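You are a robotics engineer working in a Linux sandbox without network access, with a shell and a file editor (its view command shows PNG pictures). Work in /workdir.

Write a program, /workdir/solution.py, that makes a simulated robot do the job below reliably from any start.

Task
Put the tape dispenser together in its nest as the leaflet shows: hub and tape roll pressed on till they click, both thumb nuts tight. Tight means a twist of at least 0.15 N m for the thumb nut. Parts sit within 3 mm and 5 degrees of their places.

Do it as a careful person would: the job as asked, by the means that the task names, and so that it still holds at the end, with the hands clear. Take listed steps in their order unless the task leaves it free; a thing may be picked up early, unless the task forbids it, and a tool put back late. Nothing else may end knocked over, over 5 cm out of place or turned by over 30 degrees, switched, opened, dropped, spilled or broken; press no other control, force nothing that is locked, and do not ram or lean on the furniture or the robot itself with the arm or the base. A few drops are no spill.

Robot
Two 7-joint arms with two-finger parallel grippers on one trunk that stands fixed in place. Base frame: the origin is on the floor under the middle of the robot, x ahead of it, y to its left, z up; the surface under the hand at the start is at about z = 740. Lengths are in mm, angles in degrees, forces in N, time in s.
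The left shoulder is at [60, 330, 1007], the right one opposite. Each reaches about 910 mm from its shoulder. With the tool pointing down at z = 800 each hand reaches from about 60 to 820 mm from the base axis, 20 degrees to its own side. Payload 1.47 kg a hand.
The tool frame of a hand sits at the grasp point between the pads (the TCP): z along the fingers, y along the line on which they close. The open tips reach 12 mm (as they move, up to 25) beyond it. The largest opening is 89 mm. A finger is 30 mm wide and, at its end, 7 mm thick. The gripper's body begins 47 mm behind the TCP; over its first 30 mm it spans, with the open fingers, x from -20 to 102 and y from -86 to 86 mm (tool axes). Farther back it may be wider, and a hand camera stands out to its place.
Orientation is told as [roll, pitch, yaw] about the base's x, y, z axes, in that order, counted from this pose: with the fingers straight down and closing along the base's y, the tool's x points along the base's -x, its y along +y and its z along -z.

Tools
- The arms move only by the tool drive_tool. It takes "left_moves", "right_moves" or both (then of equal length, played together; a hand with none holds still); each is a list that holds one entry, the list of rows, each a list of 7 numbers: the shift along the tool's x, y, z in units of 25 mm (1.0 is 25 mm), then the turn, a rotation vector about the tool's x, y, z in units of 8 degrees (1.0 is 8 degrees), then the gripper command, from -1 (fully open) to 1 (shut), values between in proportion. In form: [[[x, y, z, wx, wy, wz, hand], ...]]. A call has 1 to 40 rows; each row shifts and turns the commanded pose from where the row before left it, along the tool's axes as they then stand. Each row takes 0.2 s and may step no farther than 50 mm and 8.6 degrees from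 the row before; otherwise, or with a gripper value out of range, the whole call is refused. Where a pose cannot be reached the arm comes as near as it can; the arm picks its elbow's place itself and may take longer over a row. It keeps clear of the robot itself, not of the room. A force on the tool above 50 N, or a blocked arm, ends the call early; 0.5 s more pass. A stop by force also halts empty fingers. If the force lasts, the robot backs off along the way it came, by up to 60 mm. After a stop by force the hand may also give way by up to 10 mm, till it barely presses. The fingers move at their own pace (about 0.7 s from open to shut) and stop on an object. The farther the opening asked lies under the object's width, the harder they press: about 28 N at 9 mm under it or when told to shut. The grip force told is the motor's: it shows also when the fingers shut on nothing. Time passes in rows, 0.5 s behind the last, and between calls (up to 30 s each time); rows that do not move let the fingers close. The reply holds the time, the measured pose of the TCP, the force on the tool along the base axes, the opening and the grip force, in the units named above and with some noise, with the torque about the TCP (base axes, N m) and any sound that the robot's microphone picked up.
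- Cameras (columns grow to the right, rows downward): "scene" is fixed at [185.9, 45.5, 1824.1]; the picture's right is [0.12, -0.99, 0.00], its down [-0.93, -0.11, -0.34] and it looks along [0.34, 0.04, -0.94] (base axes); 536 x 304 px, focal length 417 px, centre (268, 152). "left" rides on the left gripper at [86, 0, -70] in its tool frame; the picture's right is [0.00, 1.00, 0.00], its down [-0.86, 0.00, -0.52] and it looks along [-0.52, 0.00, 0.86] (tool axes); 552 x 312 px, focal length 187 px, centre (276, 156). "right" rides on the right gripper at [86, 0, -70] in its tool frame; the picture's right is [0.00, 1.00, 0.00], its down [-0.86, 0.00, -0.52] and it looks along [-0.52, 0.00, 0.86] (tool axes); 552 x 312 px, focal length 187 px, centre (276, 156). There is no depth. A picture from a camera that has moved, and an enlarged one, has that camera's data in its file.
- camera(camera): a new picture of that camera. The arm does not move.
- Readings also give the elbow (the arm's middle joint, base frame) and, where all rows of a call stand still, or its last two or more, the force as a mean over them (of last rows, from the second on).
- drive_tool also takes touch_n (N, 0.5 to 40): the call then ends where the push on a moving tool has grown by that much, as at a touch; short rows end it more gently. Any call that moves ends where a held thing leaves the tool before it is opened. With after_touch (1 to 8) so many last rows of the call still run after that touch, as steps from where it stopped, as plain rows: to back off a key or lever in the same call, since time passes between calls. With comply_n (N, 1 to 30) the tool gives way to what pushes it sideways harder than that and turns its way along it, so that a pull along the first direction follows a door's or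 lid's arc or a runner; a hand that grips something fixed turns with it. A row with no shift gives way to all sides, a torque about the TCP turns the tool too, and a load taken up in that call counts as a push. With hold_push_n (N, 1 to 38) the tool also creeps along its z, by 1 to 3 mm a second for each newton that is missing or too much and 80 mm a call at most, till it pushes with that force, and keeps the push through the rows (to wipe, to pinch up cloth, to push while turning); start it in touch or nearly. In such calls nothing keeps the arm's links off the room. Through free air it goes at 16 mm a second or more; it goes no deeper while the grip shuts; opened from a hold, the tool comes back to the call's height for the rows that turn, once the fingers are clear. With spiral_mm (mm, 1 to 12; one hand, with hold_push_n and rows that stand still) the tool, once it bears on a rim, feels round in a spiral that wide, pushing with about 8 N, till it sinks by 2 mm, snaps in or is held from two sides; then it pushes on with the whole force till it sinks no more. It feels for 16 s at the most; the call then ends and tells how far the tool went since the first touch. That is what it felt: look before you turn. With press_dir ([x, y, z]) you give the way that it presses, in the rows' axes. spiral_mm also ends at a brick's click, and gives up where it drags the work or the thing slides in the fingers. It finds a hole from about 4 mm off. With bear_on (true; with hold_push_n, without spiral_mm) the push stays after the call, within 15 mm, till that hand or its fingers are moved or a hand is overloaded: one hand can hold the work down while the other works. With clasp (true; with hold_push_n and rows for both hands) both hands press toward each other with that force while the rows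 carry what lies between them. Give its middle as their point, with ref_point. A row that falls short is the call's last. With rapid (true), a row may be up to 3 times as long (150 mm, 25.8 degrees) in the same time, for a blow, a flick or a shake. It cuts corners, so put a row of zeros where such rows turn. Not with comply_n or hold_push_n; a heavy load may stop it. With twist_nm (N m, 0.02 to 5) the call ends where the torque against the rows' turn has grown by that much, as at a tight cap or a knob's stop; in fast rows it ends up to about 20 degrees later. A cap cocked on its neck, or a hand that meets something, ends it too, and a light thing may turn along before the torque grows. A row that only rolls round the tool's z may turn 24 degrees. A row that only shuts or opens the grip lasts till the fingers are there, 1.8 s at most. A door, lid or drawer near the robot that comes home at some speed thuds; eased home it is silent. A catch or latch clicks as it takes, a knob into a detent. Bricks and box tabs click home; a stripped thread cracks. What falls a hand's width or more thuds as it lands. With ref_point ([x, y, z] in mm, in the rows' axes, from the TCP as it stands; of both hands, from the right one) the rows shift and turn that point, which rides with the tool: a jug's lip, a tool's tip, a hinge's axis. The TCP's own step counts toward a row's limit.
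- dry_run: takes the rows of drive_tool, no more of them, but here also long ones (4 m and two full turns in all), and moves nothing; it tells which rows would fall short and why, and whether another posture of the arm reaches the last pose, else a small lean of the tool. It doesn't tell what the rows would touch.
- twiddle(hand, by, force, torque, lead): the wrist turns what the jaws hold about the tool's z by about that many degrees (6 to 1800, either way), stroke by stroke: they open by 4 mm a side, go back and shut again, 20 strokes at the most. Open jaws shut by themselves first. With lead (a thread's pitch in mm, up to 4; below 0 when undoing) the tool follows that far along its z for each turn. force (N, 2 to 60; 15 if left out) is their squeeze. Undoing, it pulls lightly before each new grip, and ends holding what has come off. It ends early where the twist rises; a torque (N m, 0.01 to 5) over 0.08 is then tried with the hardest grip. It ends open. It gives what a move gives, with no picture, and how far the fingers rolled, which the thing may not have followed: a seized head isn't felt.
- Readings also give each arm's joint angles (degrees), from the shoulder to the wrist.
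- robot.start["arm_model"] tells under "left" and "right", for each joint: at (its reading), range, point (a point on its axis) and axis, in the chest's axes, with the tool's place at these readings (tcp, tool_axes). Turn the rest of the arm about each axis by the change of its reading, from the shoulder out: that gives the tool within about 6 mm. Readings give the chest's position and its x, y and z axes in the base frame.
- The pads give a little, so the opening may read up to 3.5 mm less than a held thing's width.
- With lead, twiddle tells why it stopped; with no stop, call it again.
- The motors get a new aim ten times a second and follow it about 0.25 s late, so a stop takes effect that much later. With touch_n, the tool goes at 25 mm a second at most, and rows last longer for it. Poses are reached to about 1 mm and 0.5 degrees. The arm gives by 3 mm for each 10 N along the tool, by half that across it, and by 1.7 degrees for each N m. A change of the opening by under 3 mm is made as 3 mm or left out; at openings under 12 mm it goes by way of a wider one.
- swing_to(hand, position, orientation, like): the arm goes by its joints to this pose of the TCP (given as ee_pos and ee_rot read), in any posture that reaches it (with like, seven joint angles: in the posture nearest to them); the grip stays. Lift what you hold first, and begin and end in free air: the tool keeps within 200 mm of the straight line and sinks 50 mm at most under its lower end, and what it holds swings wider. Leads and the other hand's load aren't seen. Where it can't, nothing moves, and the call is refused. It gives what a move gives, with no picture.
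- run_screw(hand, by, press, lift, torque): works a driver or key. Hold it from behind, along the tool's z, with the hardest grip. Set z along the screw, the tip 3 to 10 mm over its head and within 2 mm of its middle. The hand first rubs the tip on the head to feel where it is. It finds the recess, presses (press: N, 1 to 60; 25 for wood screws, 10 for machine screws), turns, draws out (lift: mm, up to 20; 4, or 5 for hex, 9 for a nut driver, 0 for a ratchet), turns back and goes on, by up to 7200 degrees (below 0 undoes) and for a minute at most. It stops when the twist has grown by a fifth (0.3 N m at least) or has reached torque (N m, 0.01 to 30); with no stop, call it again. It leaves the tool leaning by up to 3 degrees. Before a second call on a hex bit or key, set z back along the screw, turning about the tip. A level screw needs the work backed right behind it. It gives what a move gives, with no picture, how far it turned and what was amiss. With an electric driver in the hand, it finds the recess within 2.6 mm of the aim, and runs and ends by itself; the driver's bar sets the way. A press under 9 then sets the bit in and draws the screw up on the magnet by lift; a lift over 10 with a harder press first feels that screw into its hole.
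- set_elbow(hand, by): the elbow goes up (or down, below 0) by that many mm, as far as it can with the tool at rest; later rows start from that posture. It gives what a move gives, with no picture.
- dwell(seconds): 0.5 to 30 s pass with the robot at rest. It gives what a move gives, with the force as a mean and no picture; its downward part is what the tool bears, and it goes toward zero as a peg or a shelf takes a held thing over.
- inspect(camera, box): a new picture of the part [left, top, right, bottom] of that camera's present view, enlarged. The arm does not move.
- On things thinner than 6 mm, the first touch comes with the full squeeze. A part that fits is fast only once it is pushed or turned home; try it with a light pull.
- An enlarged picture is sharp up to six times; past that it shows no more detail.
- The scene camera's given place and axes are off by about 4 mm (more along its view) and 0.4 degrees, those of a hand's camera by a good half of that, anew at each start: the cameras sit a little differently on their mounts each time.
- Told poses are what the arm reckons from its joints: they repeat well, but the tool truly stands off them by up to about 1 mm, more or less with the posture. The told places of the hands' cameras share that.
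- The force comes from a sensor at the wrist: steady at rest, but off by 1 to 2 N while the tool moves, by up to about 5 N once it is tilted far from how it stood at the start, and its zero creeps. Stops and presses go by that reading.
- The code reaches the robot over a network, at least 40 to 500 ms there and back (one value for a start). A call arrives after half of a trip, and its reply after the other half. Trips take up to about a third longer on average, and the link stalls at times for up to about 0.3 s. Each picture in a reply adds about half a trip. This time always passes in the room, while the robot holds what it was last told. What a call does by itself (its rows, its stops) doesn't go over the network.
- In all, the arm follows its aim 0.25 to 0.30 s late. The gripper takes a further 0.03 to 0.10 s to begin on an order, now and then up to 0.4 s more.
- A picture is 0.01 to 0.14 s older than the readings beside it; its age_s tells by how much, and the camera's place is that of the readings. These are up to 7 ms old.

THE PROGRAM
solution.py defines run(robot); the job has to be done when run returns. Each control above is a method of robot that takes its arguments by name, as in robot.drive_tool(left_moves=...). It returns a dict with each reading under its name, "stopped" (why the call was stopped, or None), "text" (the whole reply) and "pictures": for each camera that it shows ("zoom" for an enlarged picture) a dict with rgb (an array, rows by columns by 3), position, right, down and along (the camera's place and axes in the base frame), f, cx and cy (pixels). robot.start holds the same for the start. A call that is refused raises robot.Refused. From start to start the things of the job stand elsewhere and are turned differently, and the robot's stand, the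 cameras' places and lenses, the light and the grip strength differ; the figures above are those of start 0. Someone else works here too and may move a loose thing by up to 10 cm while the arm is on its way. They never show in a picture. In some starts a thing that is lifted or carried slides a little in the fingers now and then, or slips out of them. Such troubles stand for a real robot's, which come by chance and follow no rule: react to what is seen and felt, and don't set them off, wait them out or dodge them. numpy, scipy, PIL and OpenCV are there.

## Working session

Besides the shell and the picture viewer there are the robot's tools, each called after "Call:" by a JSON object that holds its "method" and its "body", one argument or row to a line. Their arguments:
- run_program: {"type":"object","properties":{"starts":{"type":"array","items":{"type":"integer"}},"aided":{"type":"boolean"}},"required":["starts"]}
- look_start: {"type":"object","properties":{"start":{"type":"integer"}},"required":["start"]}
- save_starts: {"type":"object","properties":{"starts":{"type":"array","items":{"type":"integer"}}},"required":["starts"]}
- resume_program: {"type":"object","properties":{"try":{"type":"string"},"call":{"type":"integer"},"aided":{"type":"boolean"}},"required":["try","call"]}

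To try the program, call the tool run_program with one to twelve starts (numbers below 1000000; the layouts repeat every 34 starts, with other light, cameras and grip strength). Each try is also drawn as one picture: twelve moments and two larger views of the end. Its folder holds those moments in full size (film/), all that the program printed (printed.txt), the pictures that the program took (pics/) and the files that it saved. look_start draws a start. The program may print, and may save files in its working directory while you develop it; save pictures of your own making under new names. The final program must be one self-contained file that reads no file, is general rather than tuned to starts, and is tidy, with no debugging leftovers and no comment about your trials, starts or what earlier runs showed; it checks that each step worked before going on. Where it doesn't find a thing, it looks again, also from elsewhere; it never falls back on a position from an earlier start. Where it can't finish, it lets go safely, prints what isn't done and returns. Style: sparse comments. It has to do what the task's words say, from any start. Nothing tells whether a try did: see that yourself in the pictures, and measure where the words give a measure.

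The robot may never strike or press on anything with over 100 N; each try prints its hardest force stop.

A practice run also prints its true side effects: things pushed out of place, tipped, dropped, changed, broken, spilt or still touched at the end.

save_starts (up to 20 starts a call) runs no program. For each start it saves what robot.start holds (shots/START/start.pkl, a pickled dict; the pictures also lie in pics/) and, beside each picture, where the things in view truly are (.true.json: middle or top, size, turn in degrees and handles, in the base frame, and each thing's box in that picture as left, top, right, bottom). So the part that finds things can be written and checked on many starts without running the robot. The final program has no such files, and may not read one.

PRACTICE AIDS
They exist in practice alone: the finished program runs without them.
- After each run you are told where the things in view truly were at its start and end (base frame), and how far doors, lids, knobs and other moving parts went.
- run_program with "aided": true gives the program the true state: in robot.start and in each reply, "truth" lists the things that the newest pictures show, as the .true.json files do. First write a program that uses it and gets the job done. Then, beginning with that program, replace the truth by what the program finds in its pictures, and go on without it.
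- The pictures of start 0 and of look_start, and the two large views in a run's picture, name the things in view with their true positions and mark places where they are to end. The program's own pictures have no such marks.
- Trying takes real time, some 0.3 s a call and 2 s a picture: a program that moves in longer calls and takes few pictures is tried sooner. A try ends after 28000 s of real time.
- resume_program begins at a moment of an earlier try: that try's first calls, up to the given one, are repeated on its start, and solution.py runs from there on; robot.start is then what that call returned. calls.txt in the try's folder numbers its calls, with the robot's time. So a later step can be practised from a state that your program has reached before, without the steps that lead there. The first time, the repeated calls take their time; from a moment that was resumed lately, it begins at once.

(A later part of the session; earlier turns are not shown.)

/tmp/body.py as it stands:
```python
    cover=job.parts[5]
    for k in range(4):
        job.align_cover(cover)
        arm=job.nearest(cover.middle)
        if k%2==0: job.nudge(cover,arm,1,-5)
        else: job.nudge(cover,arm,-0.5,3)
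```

```bash
cd /workdir && sed -n 421,900p src/e_job.py; cat src/z_dev.py
```

```text
    def let_go(arm, play=5):
        if arm.asked_gap == 0 and arm.gap > 1:
            arm.jaws(arm.gap + play)
        arm.load = None
        if lowest(arm.tool, arm.gap) < CLEAR_Z - 2:
            arm.withdraw(UP * (CLEAR_Z - lowest(arm.tool, arm.gap)))
        if arm.asked_gap < OPEN or arm.gap < OPEN - 5:
            arm.jaws(OPEN)

    def set_down(self, arm, goal):
        thing = arm.load
        self.carry(arm, goal)
        if arm.play(arm.line(arm.aim, raised(goal, 6) @ inv(arm.held)), touch_n=6):
            arm.feel(-10 * UP, 3, 1.5)
        self.let_go(arm, 10)
        thing.pose = raised(goal, thing.kind.sunk(goal))

    def insert(self, thing, plan):
        arm, kind = plan.arm, thing.kind
        spin = pose(R=(inv(self.seat(thing)) @ plan.goal)[:3, :3])

        def tool_at(height):
            return raised(self.seat(thing) @ spin, height) @ inv(arm.held)

        def height():
            return (arm.tool @ arm.held)[2, 3] - self.seat(thing)[2, 3]

        self.carry(arm, plan.goal)
        end = RELEASE[kind] - (0 if kind is TAPE else 2)
        for attempt in range(4):
            arm.lower(tool_at(ENTRY[kind] + 15))
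            self.sight_seat(thing, arm)
            self.in_hand(arm)
            arm.settle(tool_at(ENTRY[kind] + 2.5))
            for force in (4, 8):
                arm.feel(UP * (end - height()), force, 2.5)
                note("down", inv(self.seat(thing) @ spin) @ arm.tool @ arm.held, arm.force)
                if not RELEASE[kind] + 3 < height() < ENTRY[kind] - 3:
                    break
            if height() > RELEASE[kind] + 3 and (attempt or height() < ENTRY[kind] - 0.5):
                arm.play([arm.aim] * 10, hold_push_n=8, spiral_mm=4, press_dir=(-arm.tool[2, :3]).tolist())
                arm.aim = arm.tool
                note("spiral", inv(self.seat(thing) @ spin) @ arm.tool @ arm.held, arm.force)
            if height() < RELEASE[kind] + 3 or (kind in (HUB, TAPE) and height() < 20):
                return self.let_go(arm, plan.grip.play)
            arm.withdraw(UP * (ENTRY[kind] + 8 - height()))
        raise Trouble(f"the {kind.name} does not go on")

    def rise(self, thing, arm):
        """Looks how far over its seat a part lies. A part that isn't there counts as loose again."""
        kind, seat = thing.kind, self.seat(thing)
        marks = NESTED_FRAME_MARKS if kind is FRAME else kind.marks
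        pivot = seat @ pose((*COVER_EYE, 0)) if kind is COVER else seat
        above = apply(seat, kind.middle + 120 * UP)
        for elsewhere in (False, True):
            if elsewhere:
                self.travel(arm, pointing_down(above, heading(above - arm.shoulder)) @ pose((60, 0, 0)))
            view = arm.look(apply(seat, kind.body.corners), self.covers(self.frame, thing))
            T, (match,) = fit(marks, seat, [view], (0.5, 0.5, 4, 0.2, 0.2, 3 if kind.turns else 0), 3, pivot,
                              grid((1, 1), (1, 1), (20, 1), 0, 0, (6, 1.5) if kind is COVER else 0))
            note("confirm", inv(seat) @ T, match, views=[view], items=[(T, kind)])
            if match > GOOD_MATCH - 0.15:
                thing.fitted = True
                thing.pose = flat_pose(*T[:2, 3], seat[2, 3], heading(T[:, 0])) if kind is FRAME else seat
                return T[2, 3] - seat[2, 3]
        thing.fitted = False
        raise Trouble(f"the {kind.name} is not at its seat")

    def bring(self, thing, aside=False):
        """One pick of the part, which takes it to its seat or to a free spot on the way there. Where no hand
        gets at it, a neighbour is moved instead. Tells whether the part was moved."""
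        goal = raised(self.seat(thing), RELEASE[thing.kind])
        plan = not (aside or toppled(thing.pose)) and self.plan(thing, thing.pose, [goal])
        relay = (not plan or plan.cost > 33 or lean(thing.pose) > 20) and self.relay(thing, goal)
        plan = relay or plan
        if not plan:
            near = [t for t in self.parts if t is not thing and not t.fitted and t.pose is not None
                    and distance_to(t.corners, thing.middle) < 80]
            if aside or not near:
                raise Trouble(f"no hand can take the {thing.kind.name}")
            self.persist(lambda t: self.bring(t, True), min(near, key=lambda t: distance_to(t.corners, thing.middle)))
            return False
        note("plan", thing.kind.name, "relay" if relay else "", plan.cost, plan.arm.side, plan.grip.along, tilt_of(plan.hold), plan.opening, plan.goal)
        if not self.sight(thing, plan):
            return False
        self.pick(thing, plan)
        if relay:
            self.set_down(plan.arm, plan.goal)
            if np.allclose(plan.goal[2, :3], ON_END[2]):
                self.search(thing, thing.middle)
        else:
            self.insert(thing, plan)
            self.rise(thing, plan.arm)
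        return True

    # ------------------------------------------------------------ driving home

    def stances(self, thing, tip, gap, step=15):
        """For each arm and heading, the cost and the pose of an upright hand with its fingertips at `tip`."""
        points = self.obstacles(thing, tip)
        for arm in self.arms:
            ahead = heading(tip - arm.shoulder)
            poses = [pointing_down(tip + tip_reach(gap) * UP, ahead + roll) for roll in range(-135, 136, step)]
            yield arm, [(self.rate(arm, T, gap, points, 2, 40), T) for T in poses]

    def press_home(self, thing):
        kind = thing.kind
        gap = 0 if kind is HUB else OPEN
        top = apply(thing.pose, UP * kind.height)
        options = [(cost + np.linalg.norm(T - arm.aim) / 100, arm, T)
                   for arm, rated in self.stances(thing, top, gap) for cost, T in rated if cost]
        if not options:
            raise Lost(f"no hand can press the {kind.name}")
        _, arm, T = min(options, key=lambda option: option[0])

        def clicked():
            return any(sound in a.heard for a in self.arms for sound in ("snap", "click"))

        self.travel(arm, self.aloft(T))
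        arm.jaws(gap)
        arm.settle(raised(T, 24))
        if arm.feel(-32 * UP, 4, 3):
            raise Trouble(f"the {kind.name} is not where it was put")
        note("top", arm.tool[2, 3] - T[2, 3])
        arm.press(clicked)
        note("pressed", clicked(), arm.tool[2, 3] - T[2, 3])
        self.let_go(arm)
        if not clicked():
            raise Trouble(f"the {kind.name} has not clicked")

    def tighten(self, nut):
        """Runs the nut down in strokes that keep the fingers clear of the plate's rib, till it is tight."""
        grip = GRIPS[NUT][0]
        gap = grip.width + grip.play
        arcs = [(arm, [T for _, T in run]) for arm, rated in self.stances(nut, apply(nut.pose, 4 * UP), gap, 3)
                for free, run in groupby(rated, lambda r: bool(r[0])) if free]
        arm, arc_poses = max(arcs, key=lambda a: min(len(a[1]), 49) - abs(a[0].roll(a[1][len(a[1]) // 2])) / 100
                             - np.linalg.norm(a[1][0] - a[0].aim) / 200)
        middle, stroke = arc_poses[len(arc_poses) // 2], min(3 * (len(arc_poses) - 1), 144)
        self.travel(arm, self.aloft(middle))
        first = middle @ flat_pose(0, 0, 0, -stroke / 2)

        def thread_left():
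            return max(THREAD - nut.turned / 360, 0)

        def twist(angle, step, torque):
            """One stroke. Tells whether it met that torque."""
            nonlocal first
            unloaded = arm.force
            arm.jaws(0)
            free = arm.play([arm.aim @ flat_pose(0, 0, a / 360, a) for a in steps(0, angle, step)], twist_nm=torque)
            angle = turn_vector(first[:3, :3].T @ arm.tool[:3, :3])[2]
            nut.turned += angle
            note("stroke", nut.turned, angle, free, arm.force - unloaded, arm.torque, arm.gap, arm.heard)
            first = pose(0.1 * free * np.clip(arm.force - unloaded, -3, 3) * (1, 1, 0)) @ first
            arm.jaws(gap)
            arm.play([raised(first, thread_left()) @ flat_pose(0, 0, 0, a) for a in steps(angle, 0, 22)])
            return not free

        arm.asked_gap = gap + 2
        arm.settle(raised(first, 20))
        if not arm.feel((thread_left() - 20) * UP):
            raise Trouble("the fingers met something at the thumb nut")
        limit, stalls = nut.turned + 8 * 360, 0
        while nut.turned < limit and stalls < 6:
            if twist(stroke, 23 if thread_left() > 1 else 6, 0.12):
                stalls += 1
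                for _ in range(3):
                    twist(14, 2, 0.35)
                if twist(30, 2, TIGHT):
                    self.let_go(arm)
                    if self.rise(nut, arm) < 2 or thread_left() < 0.5:
                        return
                    break
        raise Trouble("the thumb nut does not get tight")

    def cover_angle(self, cover, arm):
        """How far the cover, which swings freely on its stud, stands out from its place."""
        above = apply(self.seat(cover), (0, 0, 150))
        self.travel(arm, pointing_down(above, heading(above - arm.shoulder)) @ pose((-50, 0, 0)))
        self.sight_seat(cover, arm)
        seat = self.seat(cover)
        view = arm.look(apply(seat, COVER.body.corners), self.covers(self.frame, cover))
        T, _ = fit([(face(50, COVER_WALL), PLAIN)], seat, [view], (0.3, 0.3, 0.3, 0, 0, 4), 1,
                   seat @ pose((*COVER_EYE, 0)), grid(0, 0, 0, 0, 0, (8, 0.4)))
        note("cover", inv(seat) @ T, _, views=[view], shapes=[(T, face(50, COVER_WALL).source)])
        return heading((inv(seat) @ T)[:, 0])

    def nudge(self, cover, arm, angle, goal, gap=50):
        """Swings the cover from one angle to another with one pad: inward by its back, outward by its free end."""
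        at, middle, yaw = (45, (56 - gap / 2, 0), 90) if angle > 0 else (22.5, (64.9 - 0.9 * angle, gap / 2), 0)
        eye = pose((*COVER_EYE, 0))
        hand = inv(eye) @ flat_pose(*COVER_AXIS, 44 + tip_reach(gap), at) @ pointing_down((*middle, 0), yaw)
        touch, end = (self.seat(cover) @ eye @ flat_pose(0, 0, 0, a) @ hand for a in (angle, goal))
        run_up, spin = touch[:3, :3] @ (2.5, 4, 0), flat_pose(0, 0, 0, 180 * (abs(arm.roll(end)) > 90))
        arm.asked_gap = gap
        self.travel(arm, self.aloft(pose(run_up) @ touch @ spin, gap))
        arm.settle(pose(run_up + 11 * UP) @ touch @ spin)
        arm.feel(-11 * UP, 6)
        note("nudge down", inv(touch @ spin) @ arm.tool, arm.force)
        if arm.tool[2, 3] < touch[2, 3] + 3.5:
            arm.play(arm.line(arm.aim, touch @ spin, 2) + arm.line(touch @ spin, end @ spin, 1), touch_n=10)
            note("nudge", inv(end @ spin) @ arm.tool, arm.force)
            arm.withdraw(run_up)
        self.let_go(arm)

    def align_cover(self, cover):
        arm, goals = self.nearest(apply(cover.pose, cover_grip(45).point), 0), [0, 0]
        angle = self.cover_angle(cover, arm)
        for _ in range(4):
            if abs(angle) < 1.2:
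                return
            inward = int(angle > 0)
            self.nudge(cover, arm, angle, goals[inward])
            angle = self.cover_angle(cover, arm)
            goals[inward] -= np.clip(angle, -1, 1)
        raise Trouble("the palm cover stands askew")

    # ------------------------------------------------------------ the whole

    def recover(self):
        """Frees the hands after a setback; a part that is still held goes back to where it lay."""
        for arm in self.arms:
            if not (arm.load and arm.gap < 1):
                arm.balked.append(arm.tool)
            if arm.load and arm.gap > 1:
                arm.withdraw(10 * UP)
                self.set_down(arm, arm.load.pose)
            elif arm.load:
                arm.load.pose = arm.tool @ arm.held
            self.let_go(arm)

    def persist(self, step, thing):
        """Repeats a step on a part till it is through, finding the part anew after each setback."""
        near, setback, history = self.nest.middle, None, []
        for _ in range(16):
            try:
                if setback:
                    self.recover()
                if thing.pose is not None:
                    near = thing.middle
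                if not thing.fitted and (setback or thing.pose is None):
                    setback = None
                    self.search(thing, near)
                    near = thing.middle
                if step(thing):
                    return
            except self.setbacks as trouble:
                note("TROUBLE", trouble, "" if isinstance(trouble, Trouble) else _tb.format_exc())
                setback = trouble
                history.append(str(trouble))
                if history.count(history[-1]) > 3:
                    break
        raise Lost(setback or f"the {thing.kind.name} could not be taken")

    def clear_away(self, thing):
        """Takes a part out of the room that the dispenser needs."""
        room = Shape((0, 90, grown(FRAME_OUTLINE, 16)))
        points = apply(inv(self.seat(self.frame)) @ thing.pose, thing.kind.body.points)
        thing.fitted = False
        if not room.hit(1e4 * UP, points, 1).any():
            return True
        self.bring(thing, aside=True)
        return False

    def install(self, thing):
        if not thing.fitted:
            self.bring(thing)
        if thing.fitted:
            finish = {HUB: self.press_home, TAPE: self.press_home, COVER: self.align_cover, NUT: self.tighten}
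            if thing.kind in finish:
                finish[thing.kind](thing)
            for arm in self.arms:
                arm.heard = ""
            thing.done = True
        return thing.done

    def begin(self):
        for arm in self.arms:
            y = arm.sign * np.clip(arm.sign * arm.tool[1, 3], 300, 450)
            arm.move(pose((400, y, TABLE_Z + 320), arm.tool[:3, :3]))
        for arm in self.arms:
            arm.swing(arm.home)
        self.survey()

    def do(self):
        try:
            self.begin()
        except self.setbacks:
            note("TROUBLE", _tb.format_exc())
            self.begin()
        for thing in self.parts[1:]:
            if thing.pose is not None or thing.kind is not NUT:  # a nut can lie hidden under the plate
                self.persist(self.clear_away, thing)
        for thing in self.parts:
            self.persist(self.install, thing)
        cover = next(thing for thing in self.parts if thing.kind is COVER)
        cover.done = False  # tightening can shake it out of place
        self.persist(self.install, cover)

    def park(self):
        """Puts down what is still held and takes the hands away."""
        for arm in sorted(self.arms, key=lambda a: not a.load):
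            try:
                if arm.load:
                    self.recover()
                self.let_go(arm)
                self.travel(arm, arm.home)
            except self.setbacks as trouble:
                print(f"The {arm.side} arm is not parked: {trouble}.")


def run(robot):
    job = Job(robot)
    try:
        job.do()
    except (Lost, *job.setbacks) as trouble:
        note("Lost:", trouble)
        print(f"Stopped: {trouble}.")
    job.park()
    left = [thing.kind.name for thing in job.parts if not thing.done]
    print(f"Not done: {', '.join(left)}." if left else "The dispenser is assembled.")


import warnings; warnings.simplefilter("ignore")
import pickle as _pk, traceback as _tb, time as _time
_LOG, _NOTES, _TRUTH = [], [], {}
def _fmt(x):
    if isinstance(x, np.ndarray) and x.shape == (4, 4):
        return '<%.1f %.1f %.1f|%.1f %.1f %.1f>' % (*x[:3, 3], *Rotation.from_matrix(x[:3, :3]).as_euler('xyz', degrees=True))
    if isinstance(x, (np.ndarray, list, tuple)): return '[' + ' '.join(_fmt(y) for y in x) + ']'
    if isinstance(x, (float, np.floating)): return '%.2f' % x
    return str(x)
_init = View.__init__
def _init2(self, picture, white, *a, **k):
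    _init(self, picture, white, *a, **k); self.picture = {**picture, 'white': white}
View.__init__ = _init2
def note(*a, views=None, items=(), **k):
    _LOG.append('# ' + ' '.join(_fmt(x) for x in a) + (' @%d' % len(_NOTES) if views else ''))
    if views:
        _NOTES.append(dict(tag=a[0], views=[(v.picture, v.mount.copy(), [(T, s.source) for T, s in v.covers]) for v in views],
                           items=[(T, kind.name) for T, kind in items], **k))
class _Spy:
    def __init__(s, r): s.r, s.start, s.Refused, s.n = r, r.start, r.Refused, 0
    def __getattr__(s, name):
        def call(**k):
            s.n += 1
            a = ' '.join('%s=%s' % (q, len(v[0]) if q.endswith('moves') else _fmt(v)) for q, v in k.items())
            try: r = getattr(s.r, name)(**k)
            except s.Refused as e:
                _LOG.append('%d %s %s REFUSED %s' % (s.n, name, a, e)); raise
            h = k.get('hand') or k.get('camera') or ('left' if 'left_moves' in k else 'right')
            keys = set(r)
            extra = [l for l in r['text'].splitlines() if not l.startswith(('left joints allow', 'right joints allow', 'left_', 'right_', 't:', 'chest', 'truth', 'stops so far'))]
            extra = ['TOUCH' if 'changed by as much as was asked' in l else l for l in extra]
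            _LOG.append('%d %s %s -> t=%s %s | %s' % (s.n, name, a, r.get('t'), ' '.join(str(r.get(h + '_' + q)).replace(' ', '') for q in ('ee_pos', 'ee_rot', 'contact_force', 'wrist_torque', 'finger_gap', 'joint angles')) if name not in ('inspect', 'camera') else '', ' / '.join(extra) if name not in ('inspect', 'camera') else ''))
            for t in r.get('truth') or []:
                key = (t['name'], tuple(t['centre']), t['tilt'], t['yaw'])
                if key not in _TRUTH:
                    _TRUTH[key] = 1; _LOG.append('  truth %s %s tilt %s yaw %s' % key)
            return r
        return call
_run = run
def run(robot):
    t0 = _time.process_time()
    try: _run(_Spy(robot))
    except Exception:
        _LOG.append(_tb.format_exc()); print(_LOG[-1][-500:])
    _LOG.append('# cpu %.0f' % (_time.process_time() - t0))
    open('log.txt', 'w').write('\n'.join(_LOG) + '\n'); _pk.dump(_NOTES, open('notes.pkl', 'wb'))
```

```bash
cd /workdir && cat src/d_arm.py; cat src/c_vision.py
```

```text
# ---------------------------------------------------------------- arms

OPEN = 89.0
FINGERS_DOWN = np.diag([-1.0, 1.0, -1.0])


class Trouble(Exception):
    """A step did not go as it should, and may be tried again."""


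class Lost(Exception):
    """The job can't go on."""


def tip_reach(gap):
    """How far the fingertips stand beyond the TCP; they swing on 55 mm links."""
    return np.sqrt(55 ** 2 - (35.5 - (OPEN - gap) / 2) ** 2) - 30


def hand_boxes(gap):
    """The hand as boxes (x0, x1, y0, y1, z0, z1) in the tool frame, the fingers first."""
    tip, y = tip_reach(gap), gap / 2
    finger = [(-15, 15, y, y + 7.5, tip - 20, tip), (-15, 15, y, y + 12, tip - 45, tip - 20),
              (-19, 19, y, y + 32, -70, tip - 45)]
    mirrored = [(x0, x1, -y1, -y0, z0, z1) for x0, x1, y0, y1, z0, z1 in finger]
    knuckle = 53 + 0.4 * gap
    return np.array(finger + mirrored + [(-25, 25, -52, 52, -80, -47), (-12, 12, -knuckle, knuckle, -72, tip - 54),
                                         (30, 104, -17, 17, -125, -65), (-53, 45, -56, 56, -300, -77)], float)


def clearance(T, gap, points):
    """The least distance from the hand at pose T to any of the points."""
    P = apply(inv(T), points)
    boxes = hand_boxes(gap)
    outside = np.maximum(np.maximum(boxes[:, None, ::2] - P, P - boxes[:, None, 1::2]), 0)
    return np.sqrt((outside ** 2).sum(2).min(initial=1e6)) if lowest(T, gap) > TABLE_Z + 0.5 else 0.0


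def lowest(T, gap):
    """The height of the hand's lowest point."""
    boxes = hand_boxes(gap)
    return T[2, 3] + np.minimum(boxes[:, ::2] * T[2, :3], boxes[:, 1::2] * T[2, :3]).sum(1).min()


def pointing_down(p, yaw, tilt=0.0):
    """A tool pose with the camera toward `yaw`; `tilt` swings the fingers toward the camera's side."""
    return pose(p, turn((0, 0, yaw + 180)) @ FINGERS_DOWN @ turn((0, tilt, 0)))


def tilt_of(T):
    return 180 - lean(T)


def straightened(T):
    """The nearest tool pose with the fingers straight down."""
    return pose(T[:3, 3], turn(unit(np.cross(UP, T[:3, 2])) * tilt_of(T)) @ T[:3, :3])


class Arm:
    def __init__(self, robot, side):
        self.robot, self.side, self.sign = robot, side, 1 if side == "left" else -1
        self.model = {key: np.array(robot.start["arm_model"][side][key], float)
                      for key in ("at", "point", "axis", "tcp", "tool_axes")}
        self.chest = pose(robot.start["chest position"], np.array(robot.start["chest axes"], float).T)
        self.shoulder = apply(self.chest, self.model["point"][0])
        self.heard, self.load, self.held, self.balked = "", None, None, []
        self.read(robot.start)
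        self.aim, self.asked_gap = self.tool, OPEN
        picture = robot.start["pictures"][side]
        self.eye = inv(self.tool) @ camera_pose(picture)
        self.f, self.picture_size = picture["f"], np.array(picture["rgb"].shape[1::-1])
        self.white, self.mount = white_point(picture), np.zeros(6)
        self.home = pointing_down((380, 450 * self.sign, TABLE_Z + 300), 0)

    def read(self, reply):
        def own(name):
            return np.array(reply[f"{self.side}_{name}"], float)
        R = Rotation.from_euler("xyz", own("ee_rot"), degrees=True).as_matrix() @ FINGERS_DOWN
        self.tool, self.gap, self.joints = pose(own("ee_pos"), R), float(own("finger_gap")), own("joint angles")
        self.force, self.torque = own("contact_force"), own("wrist_torque")
        self.stopped = reply.get("stopped")
        self.heard += str(reply.get("heard") or "")

    def outward(self, T):
        away = T[:3, 3] - self.shoulder
        return unit(away - T[:3, 2] * (away @ T[:3, 2]))

    def roll(self, T):
        """The last joint's angle at pose T, counter-clockwise from above."""
        return heading(self.outward(T) @ T[:3, :3])

    def reaches(self, T):
        """Whether the arm takes pose T with its elbow and wrist well bent, clear of the other arm."""
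        wrist = T[:3, 3] - 247 * T[:3, 2] - 76 * self.outward(T) - self.shoulder
        span, out = np.linalg.norm(wrist), np.hypot(*wrist[:2])
        if span > 640 or out < 150 or abs(self.roll(T)) > 150 or T[1, 3] * self.sign < -200:
            return False
        slope = np.arctan2(wrist[2], out) - np.arccos((351 ** 2 + span ** 2 - 298 ** 2) / (702 * span)) - 0.22
        pointing = np.arctan2(T[2, 2], T[:2, 2] @ wrist[:2] / out)
        return np.degrees(slope - pointing) > 8

    def posture(self, T):
        """Joint angles for pose T with the elbow straight up."""
        def miss(x):
            tool = pose(self.model["tcp"], self.model["tool_axes"].T)
            changes = np.insert(x, 2, 0) - self.model["at"]
            for point, axis, change in reversed(list(zip(self.model["point"], self.model["axis"], changes))):
                tool = pose(point, turn(axis * change)) @ pose(-point) @ tool
            off = inv(T) @ self.chest @ tool
            return np.r_[off[:3, 3], 5 * turn_vector(off[:3, :3])]
        way = self.model["axis"][0][2]
        guess = [way * heading(T[:3, 3] - self.shoulder), 20, 100, 0, 60, -way * self.roll(T)]
        return np.insert(least_squares(miss, guess).x, 2, 0)

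    def swing(self, T):
        angles = Rotation.from_matrix(T[:3, :3] @ FINGERS_DOWN).as_euler("xyz", degrees=True)
        self.read(self.robot.swing_to(hand=self.side, position=T[:3, 3].tolist(), orientation=angles.tolist(),
                                      like=self.posture(T).tolist()))
        self.aim = self.tool if self.stopped else T

    def play(self, poses, **options):
        """Drives through the poses, one a row. Tells whether they all ran."""
        for first in range(0, len(poses), 40):
            rows = []
            for T in poses[first:first + 40]:
                step, self.aim = inv(self.aim) @ T, T
                rows.append(np.r_[step[:3, 3] / 25, turn_vector(step[:3, :3]) / 8, 1 - 2 * self.asked_gap / OPEN])
            self.read(self.robot.drive_tool(**{f"{self.side}_moves": [np.array(rows).tolist()]}, **options))
            if self.stopped:
                self.aim = self.tool
                return False
        return True

    def line(self, A, B, stride=48.0):
        """Poses from A to B that start and end gently and turn the way the wrist can."""
        yaw = self.roll(B) - self.roll(A) + heading(B[:3, 3] - self.shoulder) - heading(A[:3, 3] - self.shoulder)
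        yaw += turn_vector(turn(-yaw * UP) @ B[:3, :3] @ A[:3, :3].T)[2]
        rest, shift = turn_vector(turn(-yaw * UP) @ B[:3, :3] @ A[:3, :3].T), B[:3, 3] - A[:3, 3]
        length = max(np.linalg.norm(shift) / stride, np.linalg.norm(yaw * UP + rest) / 8.4)
        paces = [0.25]
        while sum(paces) < length:
            paces.insert(len(paces) // 2, 0.55 if len(paces) < 3 else 1.0)
        return [pose(A[:3, 3] + t * shift, turn(t * yaw * UP) @ turn(t * rest) @ A[:3, :3])
                for t in np.cumsum(paces) / sum(paces)]

    def move(self, *goals, stride=48.0, **options):
        poses = [T for A, B in zip((self.aim,) + goals, goals) for T in self.line(A, B, stride)]
        if not self.play(poses + poses[-1:], **options):
            raise Trouble(f"the {self.side} arm was stopped: {self.stopped}")
        if np.linalg.norm(self.tool[:3, 3] - self.aim[:3, 3]) > 8:
            self.aim = self.tool
            raise Trouble(f"the {self.side} arm fell short")

    def lower(self, T):
        """Goes down among the things, slowly enough to stop at a touch."""
        self.move(T, touch_n=10)

    def settle(self, T):
        """Comes down to T in steps, each of which takes out what the one before missed by."""
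        offset = np.zeros(3)
        for go, rise in ((self.lower, 9), (self.move, 6), (self.move, 3), (self.move, 0)):
            go(pose(offset + rise * UP) @ T)
            miss = (T[:3, 3] - self.tool[:3, 3]) * (1, 1, 0)
            offset += 0.7 * miss
        note("settled", miss, offset)

    def feel(self, shift, force=4.0, stride=4.0):
        """Shifts the tool till it touches something. Tells whether it got all the way."""
        return self.play(self.line(self.aim, pose(shift) @ self.aim, stride), touch_n=force)

    def withdraw(self, shift):
        """Backs out of a contact; the command may have run ahead of the tool there."""
        goal = pose(shift) @ self.tool
        for _ in range(3):
            self.play(self.line(self.aim, goal, 12) + [goal] * 2)
            if np.linalg.norm(self.tool[:3, 3] - goal[:3, 3]) < 1.5:
                break
            self.aim = self.tool

    def press(self, done):
        """Presses down ever harder till `done`, steering against the way the arm bends under the load."""
        start, outward = self.aim, self.outward(self.tool)
        for force in (8, 14, 20, 25, 30, 34, 38, 40, 42):
            more = force - self.force[2]
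            shift = 0.2 * self.force * (1, 1, 0) - more * (0.27 * outward + 0.7 * UP * (force > 38))
            T = pose(self.aim[:3, 3] + shift, turn(0.06 * more * np.cross(UP, outward)) @ self.aim[:3, :3])
            push = {"hold_push_n": force, "bear_on": True} if force <= 38 else {}
            if not self.play(self.line(self.aim, T, 1.2) + [T] * 2, **push) or done():
                break
        self.play(self.line(self.aim, raised(start, 0.85 * max(self.force[2], 0)), 6))
        self.aim = start

    def jaws(self, gap):
        self.asked_gap = float(np.clip(gap, 0, OPEN))
        self.play([self.aim])

    def look(self, at=None, covers=()):
        """A view from the hand's camera, enlarged on the points `at` if given."""
        if at is None:
            reply, name = self.robot.camera(camera=self.side), self.side
        else:
            Q, size = apply(inv(self.tool @ self.eye @ small_move(self.mount)), at), self.picture_size
            pixels = np.clip(Q[:, :2] / np.maximum(Q[:, 2:], 1) * self.f + size / 2, 0, size)
            half = size / 2 * np.clip(((np.ptp(pixels, axis=0) + 20) / size).max(), 1 / 6, 1)
            middle = np.clip((pixels.min(0) + pixels.max(0)) / 2, half, size - half)
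            window = np.round(np.r_[middle - half, middle + half]).astype(int).tolist()
            reply, name = self.robot.inspect(camera=self.side, box=window), "zoom"
        picture = reply["pictures"][name]
        self.tool = camera_pose(picture) @ inv(self.eye)
        fingers = Shape(*[(z0, z1 + 1, box(x0 - 1, x1 + 1, y0 - 0.5, y1 + 2))
                          for x0, x1, y0, y1, z0, z1 in hand_boxes(self.gap)[:7]])
        return View(picture, self.white, self.mount, [(self.tool, fingers), *covers])


# ---------------------------------------------------------------- vision

# Each colour's range of hue, and its least chroma as a share of the brightness plus a margin.
COLOURS = {"orange": (-10, 20, 0.13, 5), "wood": (20, 44, 0.12, 5), "yellow": (44, 68, 0.06, 12),
           "table": (175, 199, 0.15, 5), "blue": (201, 260, 0.25, 12)}


def white_point(picture):
    """The camera's colour cast, from the pale things in its picture."""
    pixels = cv2.blur(np.asarray(picture["rgb"], np.float32), (3, 3)).reshape(-1, 3)
    low, high = pixels.min(1), pixels.max(1)
    pale = pixels[(low > 0.72 * high) & (low > 60) & (high < 245)]
    return np.median(pale / pale.mean(1, keepdims=True), 0) if len(pale) > 500 else np.ones(3)


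def colour_masks(rgb):
    """Sorts the pixels by hue, which glare leaves alone."""
    r, g, b = cv2.split(rgb)
    across, along = 0.866 * (g - b), r - (g + b) / 2
    hue = (np.degrees(np.arctan2(across, along)) + 30) % 360 - 30
    chroma, value = np.hypot(across, along), rgb.max(2)
    masks = {name: (hue >= first) & (hue < last) & (chroma > share * value + least)
             for name, (first, last, share, least) in COLOURS.items()}
    masks["grey"] = ~np.any(list(masks.values()), 0)
    return {name: mask.astype(np.float32) for name, mask in masks.items()}


def sample(image, pixels, how=cv2.INTER_LINEAR):
    pixels = pixels.astype(np.float32)
    return cv2.remap(image, pixels[..., 0], pixels[..., 1], how)


class View:
    """A picture with its camera. `white` corrects its colours and `mount` the told camera pose; `covers` are the
    (pose, shape) in the way."""

    def __init__(self, picture, white, mount, covers):
        self.rgb = cv2.GaussianBlur(np.float32(picture["rgb"] / white), (0, 0), 0.7)
        self.masks = colour_masks(self.rgb)
        self.size = np.array(self.rgb.shape[1::-1])
        self.f, self.centre = picture["f"], np.array([picture["cx"], picture["cy"]]) - 0.5
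        self.told, self.mount, self.covers = camera_pose(picture), mount, list(covers)

    @property
    def camera(self):
        return self.told @ small_move(self.mount)

    def project(self, P):
        Q = apply(inv(self.camera), P)
        return Q[..., :2] / np.maximum(Q[..., 2:], 1) * self.f + self.centre

    def on_level(self, pixels, z):
        camera = self.camera
        flat = (np.asarray(pixels, float) - self.centre) / self.f
        rays = flat @ camera[:3, :2].T + camera[:3, 2]
        return camera[:3, 3] + rays * (z - camera[2, 3]) / np.minimum(rays[..., 2:], -0.05)

    def shows(self, P, margin=3):
        pixels = self.project(P)
        seen = ((pixels > margin) & (pixels < self.size - 1 - margin)).all(1)
        for T, shape in self.covers:
            seen &= ~shape.hit(apply(inv(T), self.camera[:3, 3]), apply(inv(T), P), 1)
        return seen

    @cached_property
    def grain_lines(self):
        """At each pixel the doubled angle of the edge there as a vector, short where it is faint."""
        gx, gy = (cv2.Sobel(self.rgb, -1, *order) for order in ((1, 0), (0, 1)))
        xx, yy, xy = (cv2.GaussianBlur(g.sum(2), (0, 0), 1) for g in (gx * gx, gy * gy, gx * gy))
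        return np.dstack([xx - yy, 2 * xy]) / (xx + yy + 4 * np.median(xx + yy) + 1)[..., None]

    def trace(self, T, shape):
        """The shape's outline where it is in view: points, outward directions, their pixels and pixels per mm."""
        step = np.clip(np.ptp(shape.corners, axis=0).max() / 30, 0.5, 3)
        P, N, along = shape.outline(apply(inv(T), self.camera[:3, 3]), step)
        P, N, along = apply(T, P), N @ T[:3, :3].T, along @ T[:3, :3].T
        seen = self.shows(P)
        P, N, along = P[seen], N[seen], along[seen]
        pixels = self.project(P)
        outward, tangent = (self.project(P + 0.1 * N) - pixels) * 10, unit(self.project(P + 0.1 * along) - pixels)
        return P, N, pixels, outward - tangent * (outward * tangent).sum(1)[:, None]

    def edges(self, T, shape, inside, reach):
        """Looks for the shape's outline up to `reach` mm from where pose T puts it. Gives, for each outline point
        in view, the point, its outward direction, how far outward the edge is (nan if none) and a pixel's size."""
        P, N, pixels, outward = self.trace(T, shape)
        grain = 1 / np.linalg.norm(outward, axis=1)
        if not len(P):
            return P, N, grain, grain
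        coloured = inside in self.masks
        half = int(np.clip((reach if coloured else min(reach, 1.2)) / np.median(grain), 2, 60)) + 2
        s = np.arange(-half, half + 0.1, 0.5)
        lines = np.clip(pixels[:, None] + s[:, None] * unit(outward)[:, None], 0, self.size - 1)
        rgb = sample(self.rgb, lines, cv2.INTER_CUBIC)
        change = rgb[:, :-2] - rgb[:, 2:]
        if not coloured:
            drop = change @ (0.7, 0.3, 0) * inside if inside else 0.7 * np.linalg.norm(change, axis=2)
        elif reach > 1:
            member = sample(self.masks[inside], lines)
            drop = 5 * (member[:, :-2] - member[:, 2:])
        else:
            member = sample(self.masks[inside], lines)
            contrast = np.array([[1.0, 0, 0]]) if inside == "wood" else unit(rgb[:, 0] - rgb[:, -1])
            drop = (change * contrast[:, None]).sum(2)
            drop *= (member[:, :len(s) // 2].max(1) > 0.5)[:, None] & (member[:, -1:] < 0.5)
        peaks = (drop[:, 1:-1] >= np.maximum(drop[:, :-2], drop[:, 2:])) & (drop[:, 1:-1] > 1.5)
        merit = peaks * np.sqrt(np.abs(drop[:, 1:-1])) * (1 - 0.6 * np.abs(s[2:-2]) / half)
        k = merit.argmax(1) + 1
        a, b, c = (drop[np.arange(len(k)), k + j] for j in (-1, 0, 1))
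        shift = 0.25 * (a - c) / np.minimum(a - 2 * b + c, -1e-6)
        return P, N, np.where(peaks.any(1), (s[k + 1] + shift) * grain, np.nan), grain


def camera_pose(picture):
    u, _, v = np.linalg.svd(np.array([picture["right"], picture["down"], picture["along"]], float).T)
    return pose(picture["position"], u @ v)


def edge_rows(view, T, marks, reach):
    """Edge measurements of one view: points, directions, offsets, weights, and the share that fits."""
    P, N, off, grain = (np.concatenate(x) for x in zip(*[view.edges(T, *mark, reach) for mark in marks]))
    found = np.isfinite(off)
    share = np.sum(np.abs(off[found]) < 0.3 + 0.7 * grain[found]) / max(len(off), 30)
    P, N, off, grain = P[found], N[found], off[found], grain[found]
    return P, N, off, np.sqrt(16 / max(len(off), 32)) / (0.1 + 0.2 * grain), share


def agreement(marks, T, view, moves=np.eye(4)[None]):
    """How well the marks run along the view's edges after each of the moves, up to 1."""
    P, _, _, outward = (np.concatenate(x) for x in zip(*[view.trace(T, shape) for shape, _ in marks]))
    if len(P) < 10:
        return np.zeros(len(moves))
    u, v = unit(outward).T
    lines = sample(view.grain_lines, view.project(P @ moves[:, :3, :3].transpose(0, 2, 1) + moves[:, None, :3, 3]))
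    return (lines[..., 0] @ (u * u - v * v) + lines[..., 1] @ (2 * u * v)) / len(P)


def leverage(P, N, frame):
    """How far each point moves along N for a small move (mm, degrees) of `frame` along and about its own axes."""
    N = N @ frame[:3, :3]
    return np.c_[N, np.radians(np.cross(apply(inv(frame), P), N))]


def robust_step(J, off, weight, so_far, spread, reach):
    step = np.zeros(J.shape[1])
    for scale in (reach, reach / 2, reach / 3, reach / 3):
        w = weight / np.sqrt(1 + ((off - J @ step) / scale) ** 2)
        A, b = np.vstack([J * w[:, None], np.diag(1 / spread)]), np.r_[off * w, -so_far / spread]
        step = np.linalg.lstsq(A, b, rcond=None)[0]
    return step


def grid(*spans):
    """All small moves within the spans (mm along, then degrees about three axes), given as (span, step) or 0."""
    axes = [np.arange(-span[0], span[0] + 1e-6, span[1]) if span else [0] for span in (spans + (0,) * 6)[:6]]
    return np.stack(np.meshgrid(*axes), -1).reshape(-1, 6)


def fit(marks, T, views, spread, reach=2, frame=None, tries=None):
    """Moves pose T till the marks lie on the views' edges, starting from the best of `tries`. `spread` is how far
    it is likely off along and about the axes of `frame`. Gives the pose and how well it agrees with each view."""
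    frame = T if frame is None else frame
    local, spread, x = inv(frame) @ T, np.maximum(spread, 1e-3), np.zeros(6)
    if tries is not None:
        moves = np.tile(np.eye(4), (len(tries), 1, 1))
        moves[:, :3, 3], moves[:, :3, :3] = tries[:, :3], Rotation.from_rotvec(tries[:, 3:], degrees=True).as_matrix()
        scores = sum(agreement(marks, T, view, frame @ moves @ inv(frame)) for view in views)
        x += tries[np.argmax(scores - 0.005 * np.log1p((tries / spread) ** 2).sum(1))]
    for reach in [r for r in (reach, reach, reach / 2, reach / 4) if r > 1] + [1, 0.7, 0.7]:
        moved = frame @ small_move(x)
        rows = [edge_rows(view, moved @ local, marks, reach)[:4] for view in views]
        P, N, off, weight = (np.concatenate(r) for r in zip(*rows))
        x += robust_step(leverage(P, N, moved), off, weight / max(reach / 2, 1), x, np.hypot(spread, x / 2), reach)
    T = frame @ small_move(x) @ local
    return T, np.concatenate([agreement(marks, T, view) for view in views])


def calibrate(mount, nest, views):
    """Finds, from views of the nest, how a camera truly sits (into `mount`) and where the nest is."""
    spread, x = np.array([2.5, 2.5, 2.5, 0.25, 0.25, 0.25, 20, 20, 1e-3, 1e-3, 1e-3, 10]), np.zeros(12)
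    for reach in (10, 6, 3, 1, 0.7, 0.7):
        T, rows = nest @ small_move(x[6:]), []
        for view in views:
            P, N, off, weight, _ = edge_rows(view, T, NEST.marks, reach)
            rows.append((np.c_[-leverage(P, N, view.camera), leverage(P, N, T)], off, weight))
        x += robust_step(*(np.concatenate(r) for r in zip(*rows)), x, spread, reach)
        mount[:] = x[:6]
    return nest @ small_move(x[6:])


def match_patch(view, mask, kind, patch, at, poses):
    """Slides the patch, in each pose, over the mask around a point: the best score and pose."""
    cell, play = np.clip(kind.radius / 40, 0.6, 3), 0.6 * kind.radius
    eye, z = view.camera[:3, 3], at[2]
    slant = np.hypot(*(at - eye)[:2]) / (eye[2] - z)
    inner, extra = int((kind.radius + slant * kind.height + 8) / cell), int(play / cell)
    offsets = np.arange(-inner - extra, inner + extra + 1) * cell
    pixels = view.project(at + np.stack(np.meshgrid(offsets, offsets, [0]), -1)[:, :, 0])
    picture = sample(mask - 0.4, pixels) + 0.4
    best = (-1, None)
    for T in poses:
        rays = apply(T, patch.corners) - eye
        shadow = eye[:2] + rays[:, :2] * (z - eye[2]) / rays[:, 2:]
        centring = at[:2] - (shadow.min(0) + shadow.max(0)) / 2
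        inside = np.zeros((2 * inner + 1,) * 2, np.float32)
        patch.paint(inside, (shadow + centring - at[:2]) / cell + inner)
        around = cv2.dilate(inside, cv2.getStructuringElement(cv2.MORPH_ELLIPSE, (13, 13)))
        around -= cv2.dilate(inside, np.ones((3, 3)))
        scores = cv2.matchTemplate(picture, inside / inside.sum() - around / around.sum(), cv2.TM_CCORR)
        _, score, _, where = cv2.minMaxLoc(cv2.GaussianBlur(scores, (3, 3), 0))
        if score > best[0]:
            best = (score, pose((*(centring + (np.array(where) - extra) * cell), 0)) @ T)
    return best


def detect(view, kind):
    """Things of that kind standing on the table in the view, as (quality, pose)."""
    eye, z = view.camera[:3, 3], TABLE_Z + kind.patch.corners[:, 2].mean()
    mask = cv2.morphologyEx(view.masks[kind.colour], cv2.MORPH_OPEN, np.ones((3, 3)))
    loops, _ = cv2.findContours(mask.astype(np.uint8), cv2.RETR_LIST, cv2.CHAIN_APPROX_SIMPLE)
    span = np.ptp(kind.patch.corners[:, :2], axis=0).max() / 2
    found = []
    for loop in loops:
        if cv2.contourArea(loop, True) > -12:
            continue
        (x, y), radius = cv2.minEnclosingCircle(view.on_level(loop[:, 0], z)[:, :2].astype(np.float32))
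        if not 0.65 * span < radius < 2.2 * kind.radius or np.hypot(x - eye[0], y - eye[1]) > 1.6 * (eye[2] - z):
            continue
        at = np.array([x, y, z])
        poses = [kind.lying(UPRIGHT, at, yaw) for yaw in range(0, kind.turns or 1, 10)]
        score, T = match_patch(view, view.masks[kind.colour], kind, kind.patch, at, poses)
        if score < 0.3:
            continue
        for tilt in (4, 15) if kind is PLATE else (0,):
            spread = (9, 9, 8 if tilt else 0, tilt, tilt, 9 if kind.turns else 0)
            F, (match,) = fit(kind.marks, T, [view], spread, 6, tries=None if kind.turns else grid((6, 1), (6, 1)))
            quality = match * score ** 0.3 * view.shows(apply(F, kind.patch.corners)).mean()
            found.append((quality, raised(F, max(kind.sunk(F), 0))))
    return found


def fit_freely(kind, T, views):
    """Fits a part that may lie anyhow, by random tries that close in on it. Lying flat is preferred, best
    on the table or the nest's board. Gives the quality and the pose."""
    rng, spread, marks = np.random.default_rng(0), np.array([3, 3, 6, 15, 15, 5]), kind.marks_at(T)
    for scale in (2, 1.2, 0.6):
        tries = rng.normal(size=(2000, 6)) * rng.random((2000, 1)) * spread * scale
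        T, match = fit(marks, T, views, spread, 3, pose(apply(T, kind.middle)), tries)
    middle, options = apply(T, kind.middle), [(match.mean() - 0.08, T)]
    rest, axis = kind.rest_at(T), 2 if toppled(T) else 0
    top = middle if toppled(T) else middle + T[:3, 2] * kind.height / 2
    flat = kind.lying(rest, top, heading(T[:, axis]) - heading(rest[:, axis]))
    for floor, play in ((0, 0), (12, 0), (middle[2] - apply(flat, kind.middle)[2], 4)):
        tries = grid((3, 1), (3, 1), (play, 2))
        T, match = fit(marks, raised(flat, floor), views, (2, 2, play, 0, 0, 3), 2, pose(middle), tries)
        options.append((match.mean() - 0.01 * play, T))
    quality, T = max(options, key=lambda option: option[0])
    points = apply(T, kind.patch.points)
    if kind.colour != "grey":
        quality *= min(5 * np.mean([sample(v.masks[kind.colour], v.project(points)[None]) for v in views]), 1)
    return quality * (points[:, 2].min() > TABLE_Z - 6), T


def blobs(view, mask, kind):
    """Points just over the table behind which the mask has a blob of about that kind's size, the clearest first."""
    size = (0.75 if kind is TAPE else 0.45) * kind.radius * view.f / (view.camera[2, 3] - TABLE_Z)
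    near, far = (cv2.GaussianBlur(mask, (0, 0), k * size, borderType=cv2.BORDER_CONSTANT) for k in (1, 2.5))
    response = near - 0.7 * far
    v, u = np.nonzero((response == cv2.dilate(response, np.ones((15, 15)))) & (response > 0.06))
    order = np.argsort(-response[v, u])
    return view.on_level(np.c_[u, v][order], TABLE_Z + min(kind.middle[2], 0.5 * kind.radius))


def detect_fallen(views, kind, others, leaflet):
    """Parts of that kind in the last view that lie any way up or on other things, as (quality, pose).
    The earlier views tell their height. `others` are the known (pose, shape) of like colour."""
    view, found = views[-1], []
    known = np.zeros(view.size[::-1], np.float32)
    for T, shape in others:
        shape.paint(known, view.project(apply(T, shape.corners)))
    mask = view.masks[kind.colour] * (1 - 0.7 * cv2.dilate(known, np.ones((3, 3))))
    eye = view.camera[:3, 3]
    spots = [at for at in blobs(view, mask, kind) if view.shows(at[None])[0] and not behind(leaflet, eye, at)]
    for at, rest in product(spots[:4], kind.rests):
        patch, span = (kind.patch, kind.turns or 1) if rest is UPRIGHT else (kind.body, 360)
        score, T = match_patch(view, mask, kind, patch, at, [kind.lying(rest, at, yaw) for yaw in range(0, span, 10)])
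        middle = apply(T, kind.middle)
        seeing = [other for other in views if other.shows(middle[None], 10)[0]][-4:]
        if score > 0.25 and len(seeing) > 1:
            ray = np.r_[unit(eye - middle), 0, 0, 0]
            tries = np.vstack([grid((4.5, 1.5), (4.5, 1.5)) + s * ray for s in range(0, 100, 3)])
            T, _ = fit(kind.marks_at(T), T, seeing, (4, 4, 10, 0, 0, 5), 3, pose(middle), tries)
            found.append(fit_freely(kind, T, seeing))
    return found


def find_leaflet(views):
    """Points on the leaflet, which leans back from a line behind which no view shows the table."""
    cells = np.stack(np.meshgrid(steps(700, 1000, 4), steps(-520, 520, 4), [TABLE_Z]), -1)[:, :, 0]
    seen = np.array([view.shows(cells.reshape(-1, 3)).reshape(cells.shape[:2]) for view in views])
    bare = seen & [sample(view.masks["table"], view.project(cells)) > 0.5 for view in views]
    picture = np.float32(seen.any(0) - 2 * bare.any(0))
    x, y = np.meshgrid(steps(-60, 60, 4), steps(-260, 260, 4))
    options = []
    for yaw in range(-9, 10):
        depth = x + y * np.radians(yaw)
        foot = (np.abs(depth) < 24) * np.where((depth > 0) & (np.abs(y) < LEAFLET_WIDTH / 2), 1, -1)
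        _, score, _, (i, j) = cv2.minMaxLoc(cv2.matchTemplate(picture, np.float32(foot), cv2.TM_CCORR))
        options.append((score, *(cells[j, i] + (60, 260, 0)), yaw))
    return apply(flat_pose(*max(options)[1:]), LEAFLET)


def behind(points, eye, p):
    """Whether p, seen from eye, lies on or behind the surface that the points make up."""
    ray = unit(p - eye)
    return np.any((np.linalg.norm(np.cross(points - p, ray), axis=1) < 8) & ((points - p) @ ray < 0))
```

```bash
cd /workdir && ls; ls dev; cat dev/s.sh dev/lg.sh dev/ed.py dev/mkres.py dev/dropbuild.sh; ls -d */032_start124* 2>/dev/null
```

```text
build.sh
dev
final.sh
pics
runs
shots
solution.py
src
start0
a.png
a_geo_old.py
b.png
ba.py
base.py
c.png
cal4.pkl
cases.py
casts.pkl
d.png
d1.py
drop_hook.py
dropbuild.sh
ed.py
exp_head.py
f1.py
fake.py
inhand.pkl
layouts.pkl
lg.sh
lib.py
m0.png
m1.png
m2.png
mc.pkl
mc.txt
mkres.py
mont.py
nuts.py
ortho.py
px.pkl
rings.py
s.sh
show.py
sum.py
t1.py
t10.py
t11.py
t12.py
t13.py
t14.py
t15.py
t16.py
t17.py
t18.py
t19.py
t2.py
t20.py
t21.py
t22.py
t23.py
t24.py
t25.py
t26.py
t27.py
t28.py
t3.py
t4.py
t5.py
t6.py
t7.py
t8.py
t9.py
t9b.py
tab.py
#!/bin/sh
python /workdir/dev/sum.py "$@" | sed -E 's/(<thud>)? ![a-z]* arm was stopped: DROPPED!/!/g; s/\?{6,}/?+/g' | cut -c1-900
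#!/bin/sh
# usage: lg.sh run pattern
grep -hE "$2" /workdir/runs/$1*/log.txt | sed 's/drive_tool //; s/_moves//' | sed -E 's/ \[[^ ]*\] \| / | /; s/-0\.0([ |>])/0\1/g; s/([ |<])0\.0([ |>])/\10\2/g' | cut -c1-${3:-200}
def sub(path, a, b, new):
    path='/workdir/src/'+path; s=open(path).read(); assert s.count(a)==1,(a,s.count(a)); i=s.index(a); j=s.index(b,i+1) if b else len(s); open(path,'w').write(s[:i]+new+s[j:])
def rep(path,a,b):
    path='/workdir/src/'+path; s=open(path).read(); assert s.count(a)==1,(a,s.count(a)); open(path,'w').write(s.replace(a,b))
A,B,C,D,E,Z='a_geo.py','b_parts.py','c_vision.py','d_arm.py','e_job.py','z_dev.py'
"""usage: mkres.py RUN body.py : appends a resume harness (everything fitted) to solution.py"""
from show import *
import base64,zlib,subprocess
run=sys.argv[1]; N=load(run); s=pickle.load(open('/workdir/shots/0/start.pkl','rb'))
log=open(f'/workdir/runs/{run}/log.txt').read()
import re
mounts={m[1]:[float(x) for x in m[2].split()] for m in re.finditer(r'# calibrated (\w+) \[(.*?)\]',log)}
m=re.search(r'# calibrated left.*<(\S+) (\S+) .* (\S+)>',log); nest=[float(x) for x in m.groups()]
subprocess.run('/workdir/build.sh')
open('/workdir/solution.py','a').write(f'''
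def _run(robot):
    robot.start=dict(robot.start); robot.start["arm_model"]={s['arm_model']!r}
    robot.start["pictures"]={{side:robot.camera(camera=side)["pictures"][side] for side in ("left","right")}}
    job=Job(robot)
    for arm in job.arms: arm.mount[:]={mounts!r}[arm.side]
    job.nest.pose=flat_pose({nest[0]},{nest[1]},740,{nest[2]}); job.nest.fitted=True
    for t in job.parts: t.pose=job.seat(t); t.fitted=True
'''+open(sys.argv[2]).read())
#!/bin/sh
cd /workdir && ./build.sh && cat dev/drop_hook.py >> solution.py && sed -i "s/key=lambda p: np.hypot(\*(p - near\[:2\]))):/key=lambda p: np.hypot(*(p - near[:2])))[:14]:/" solution.py && echo "DROP_P=dict($1)" >> solution.py
runs/032_start124
```

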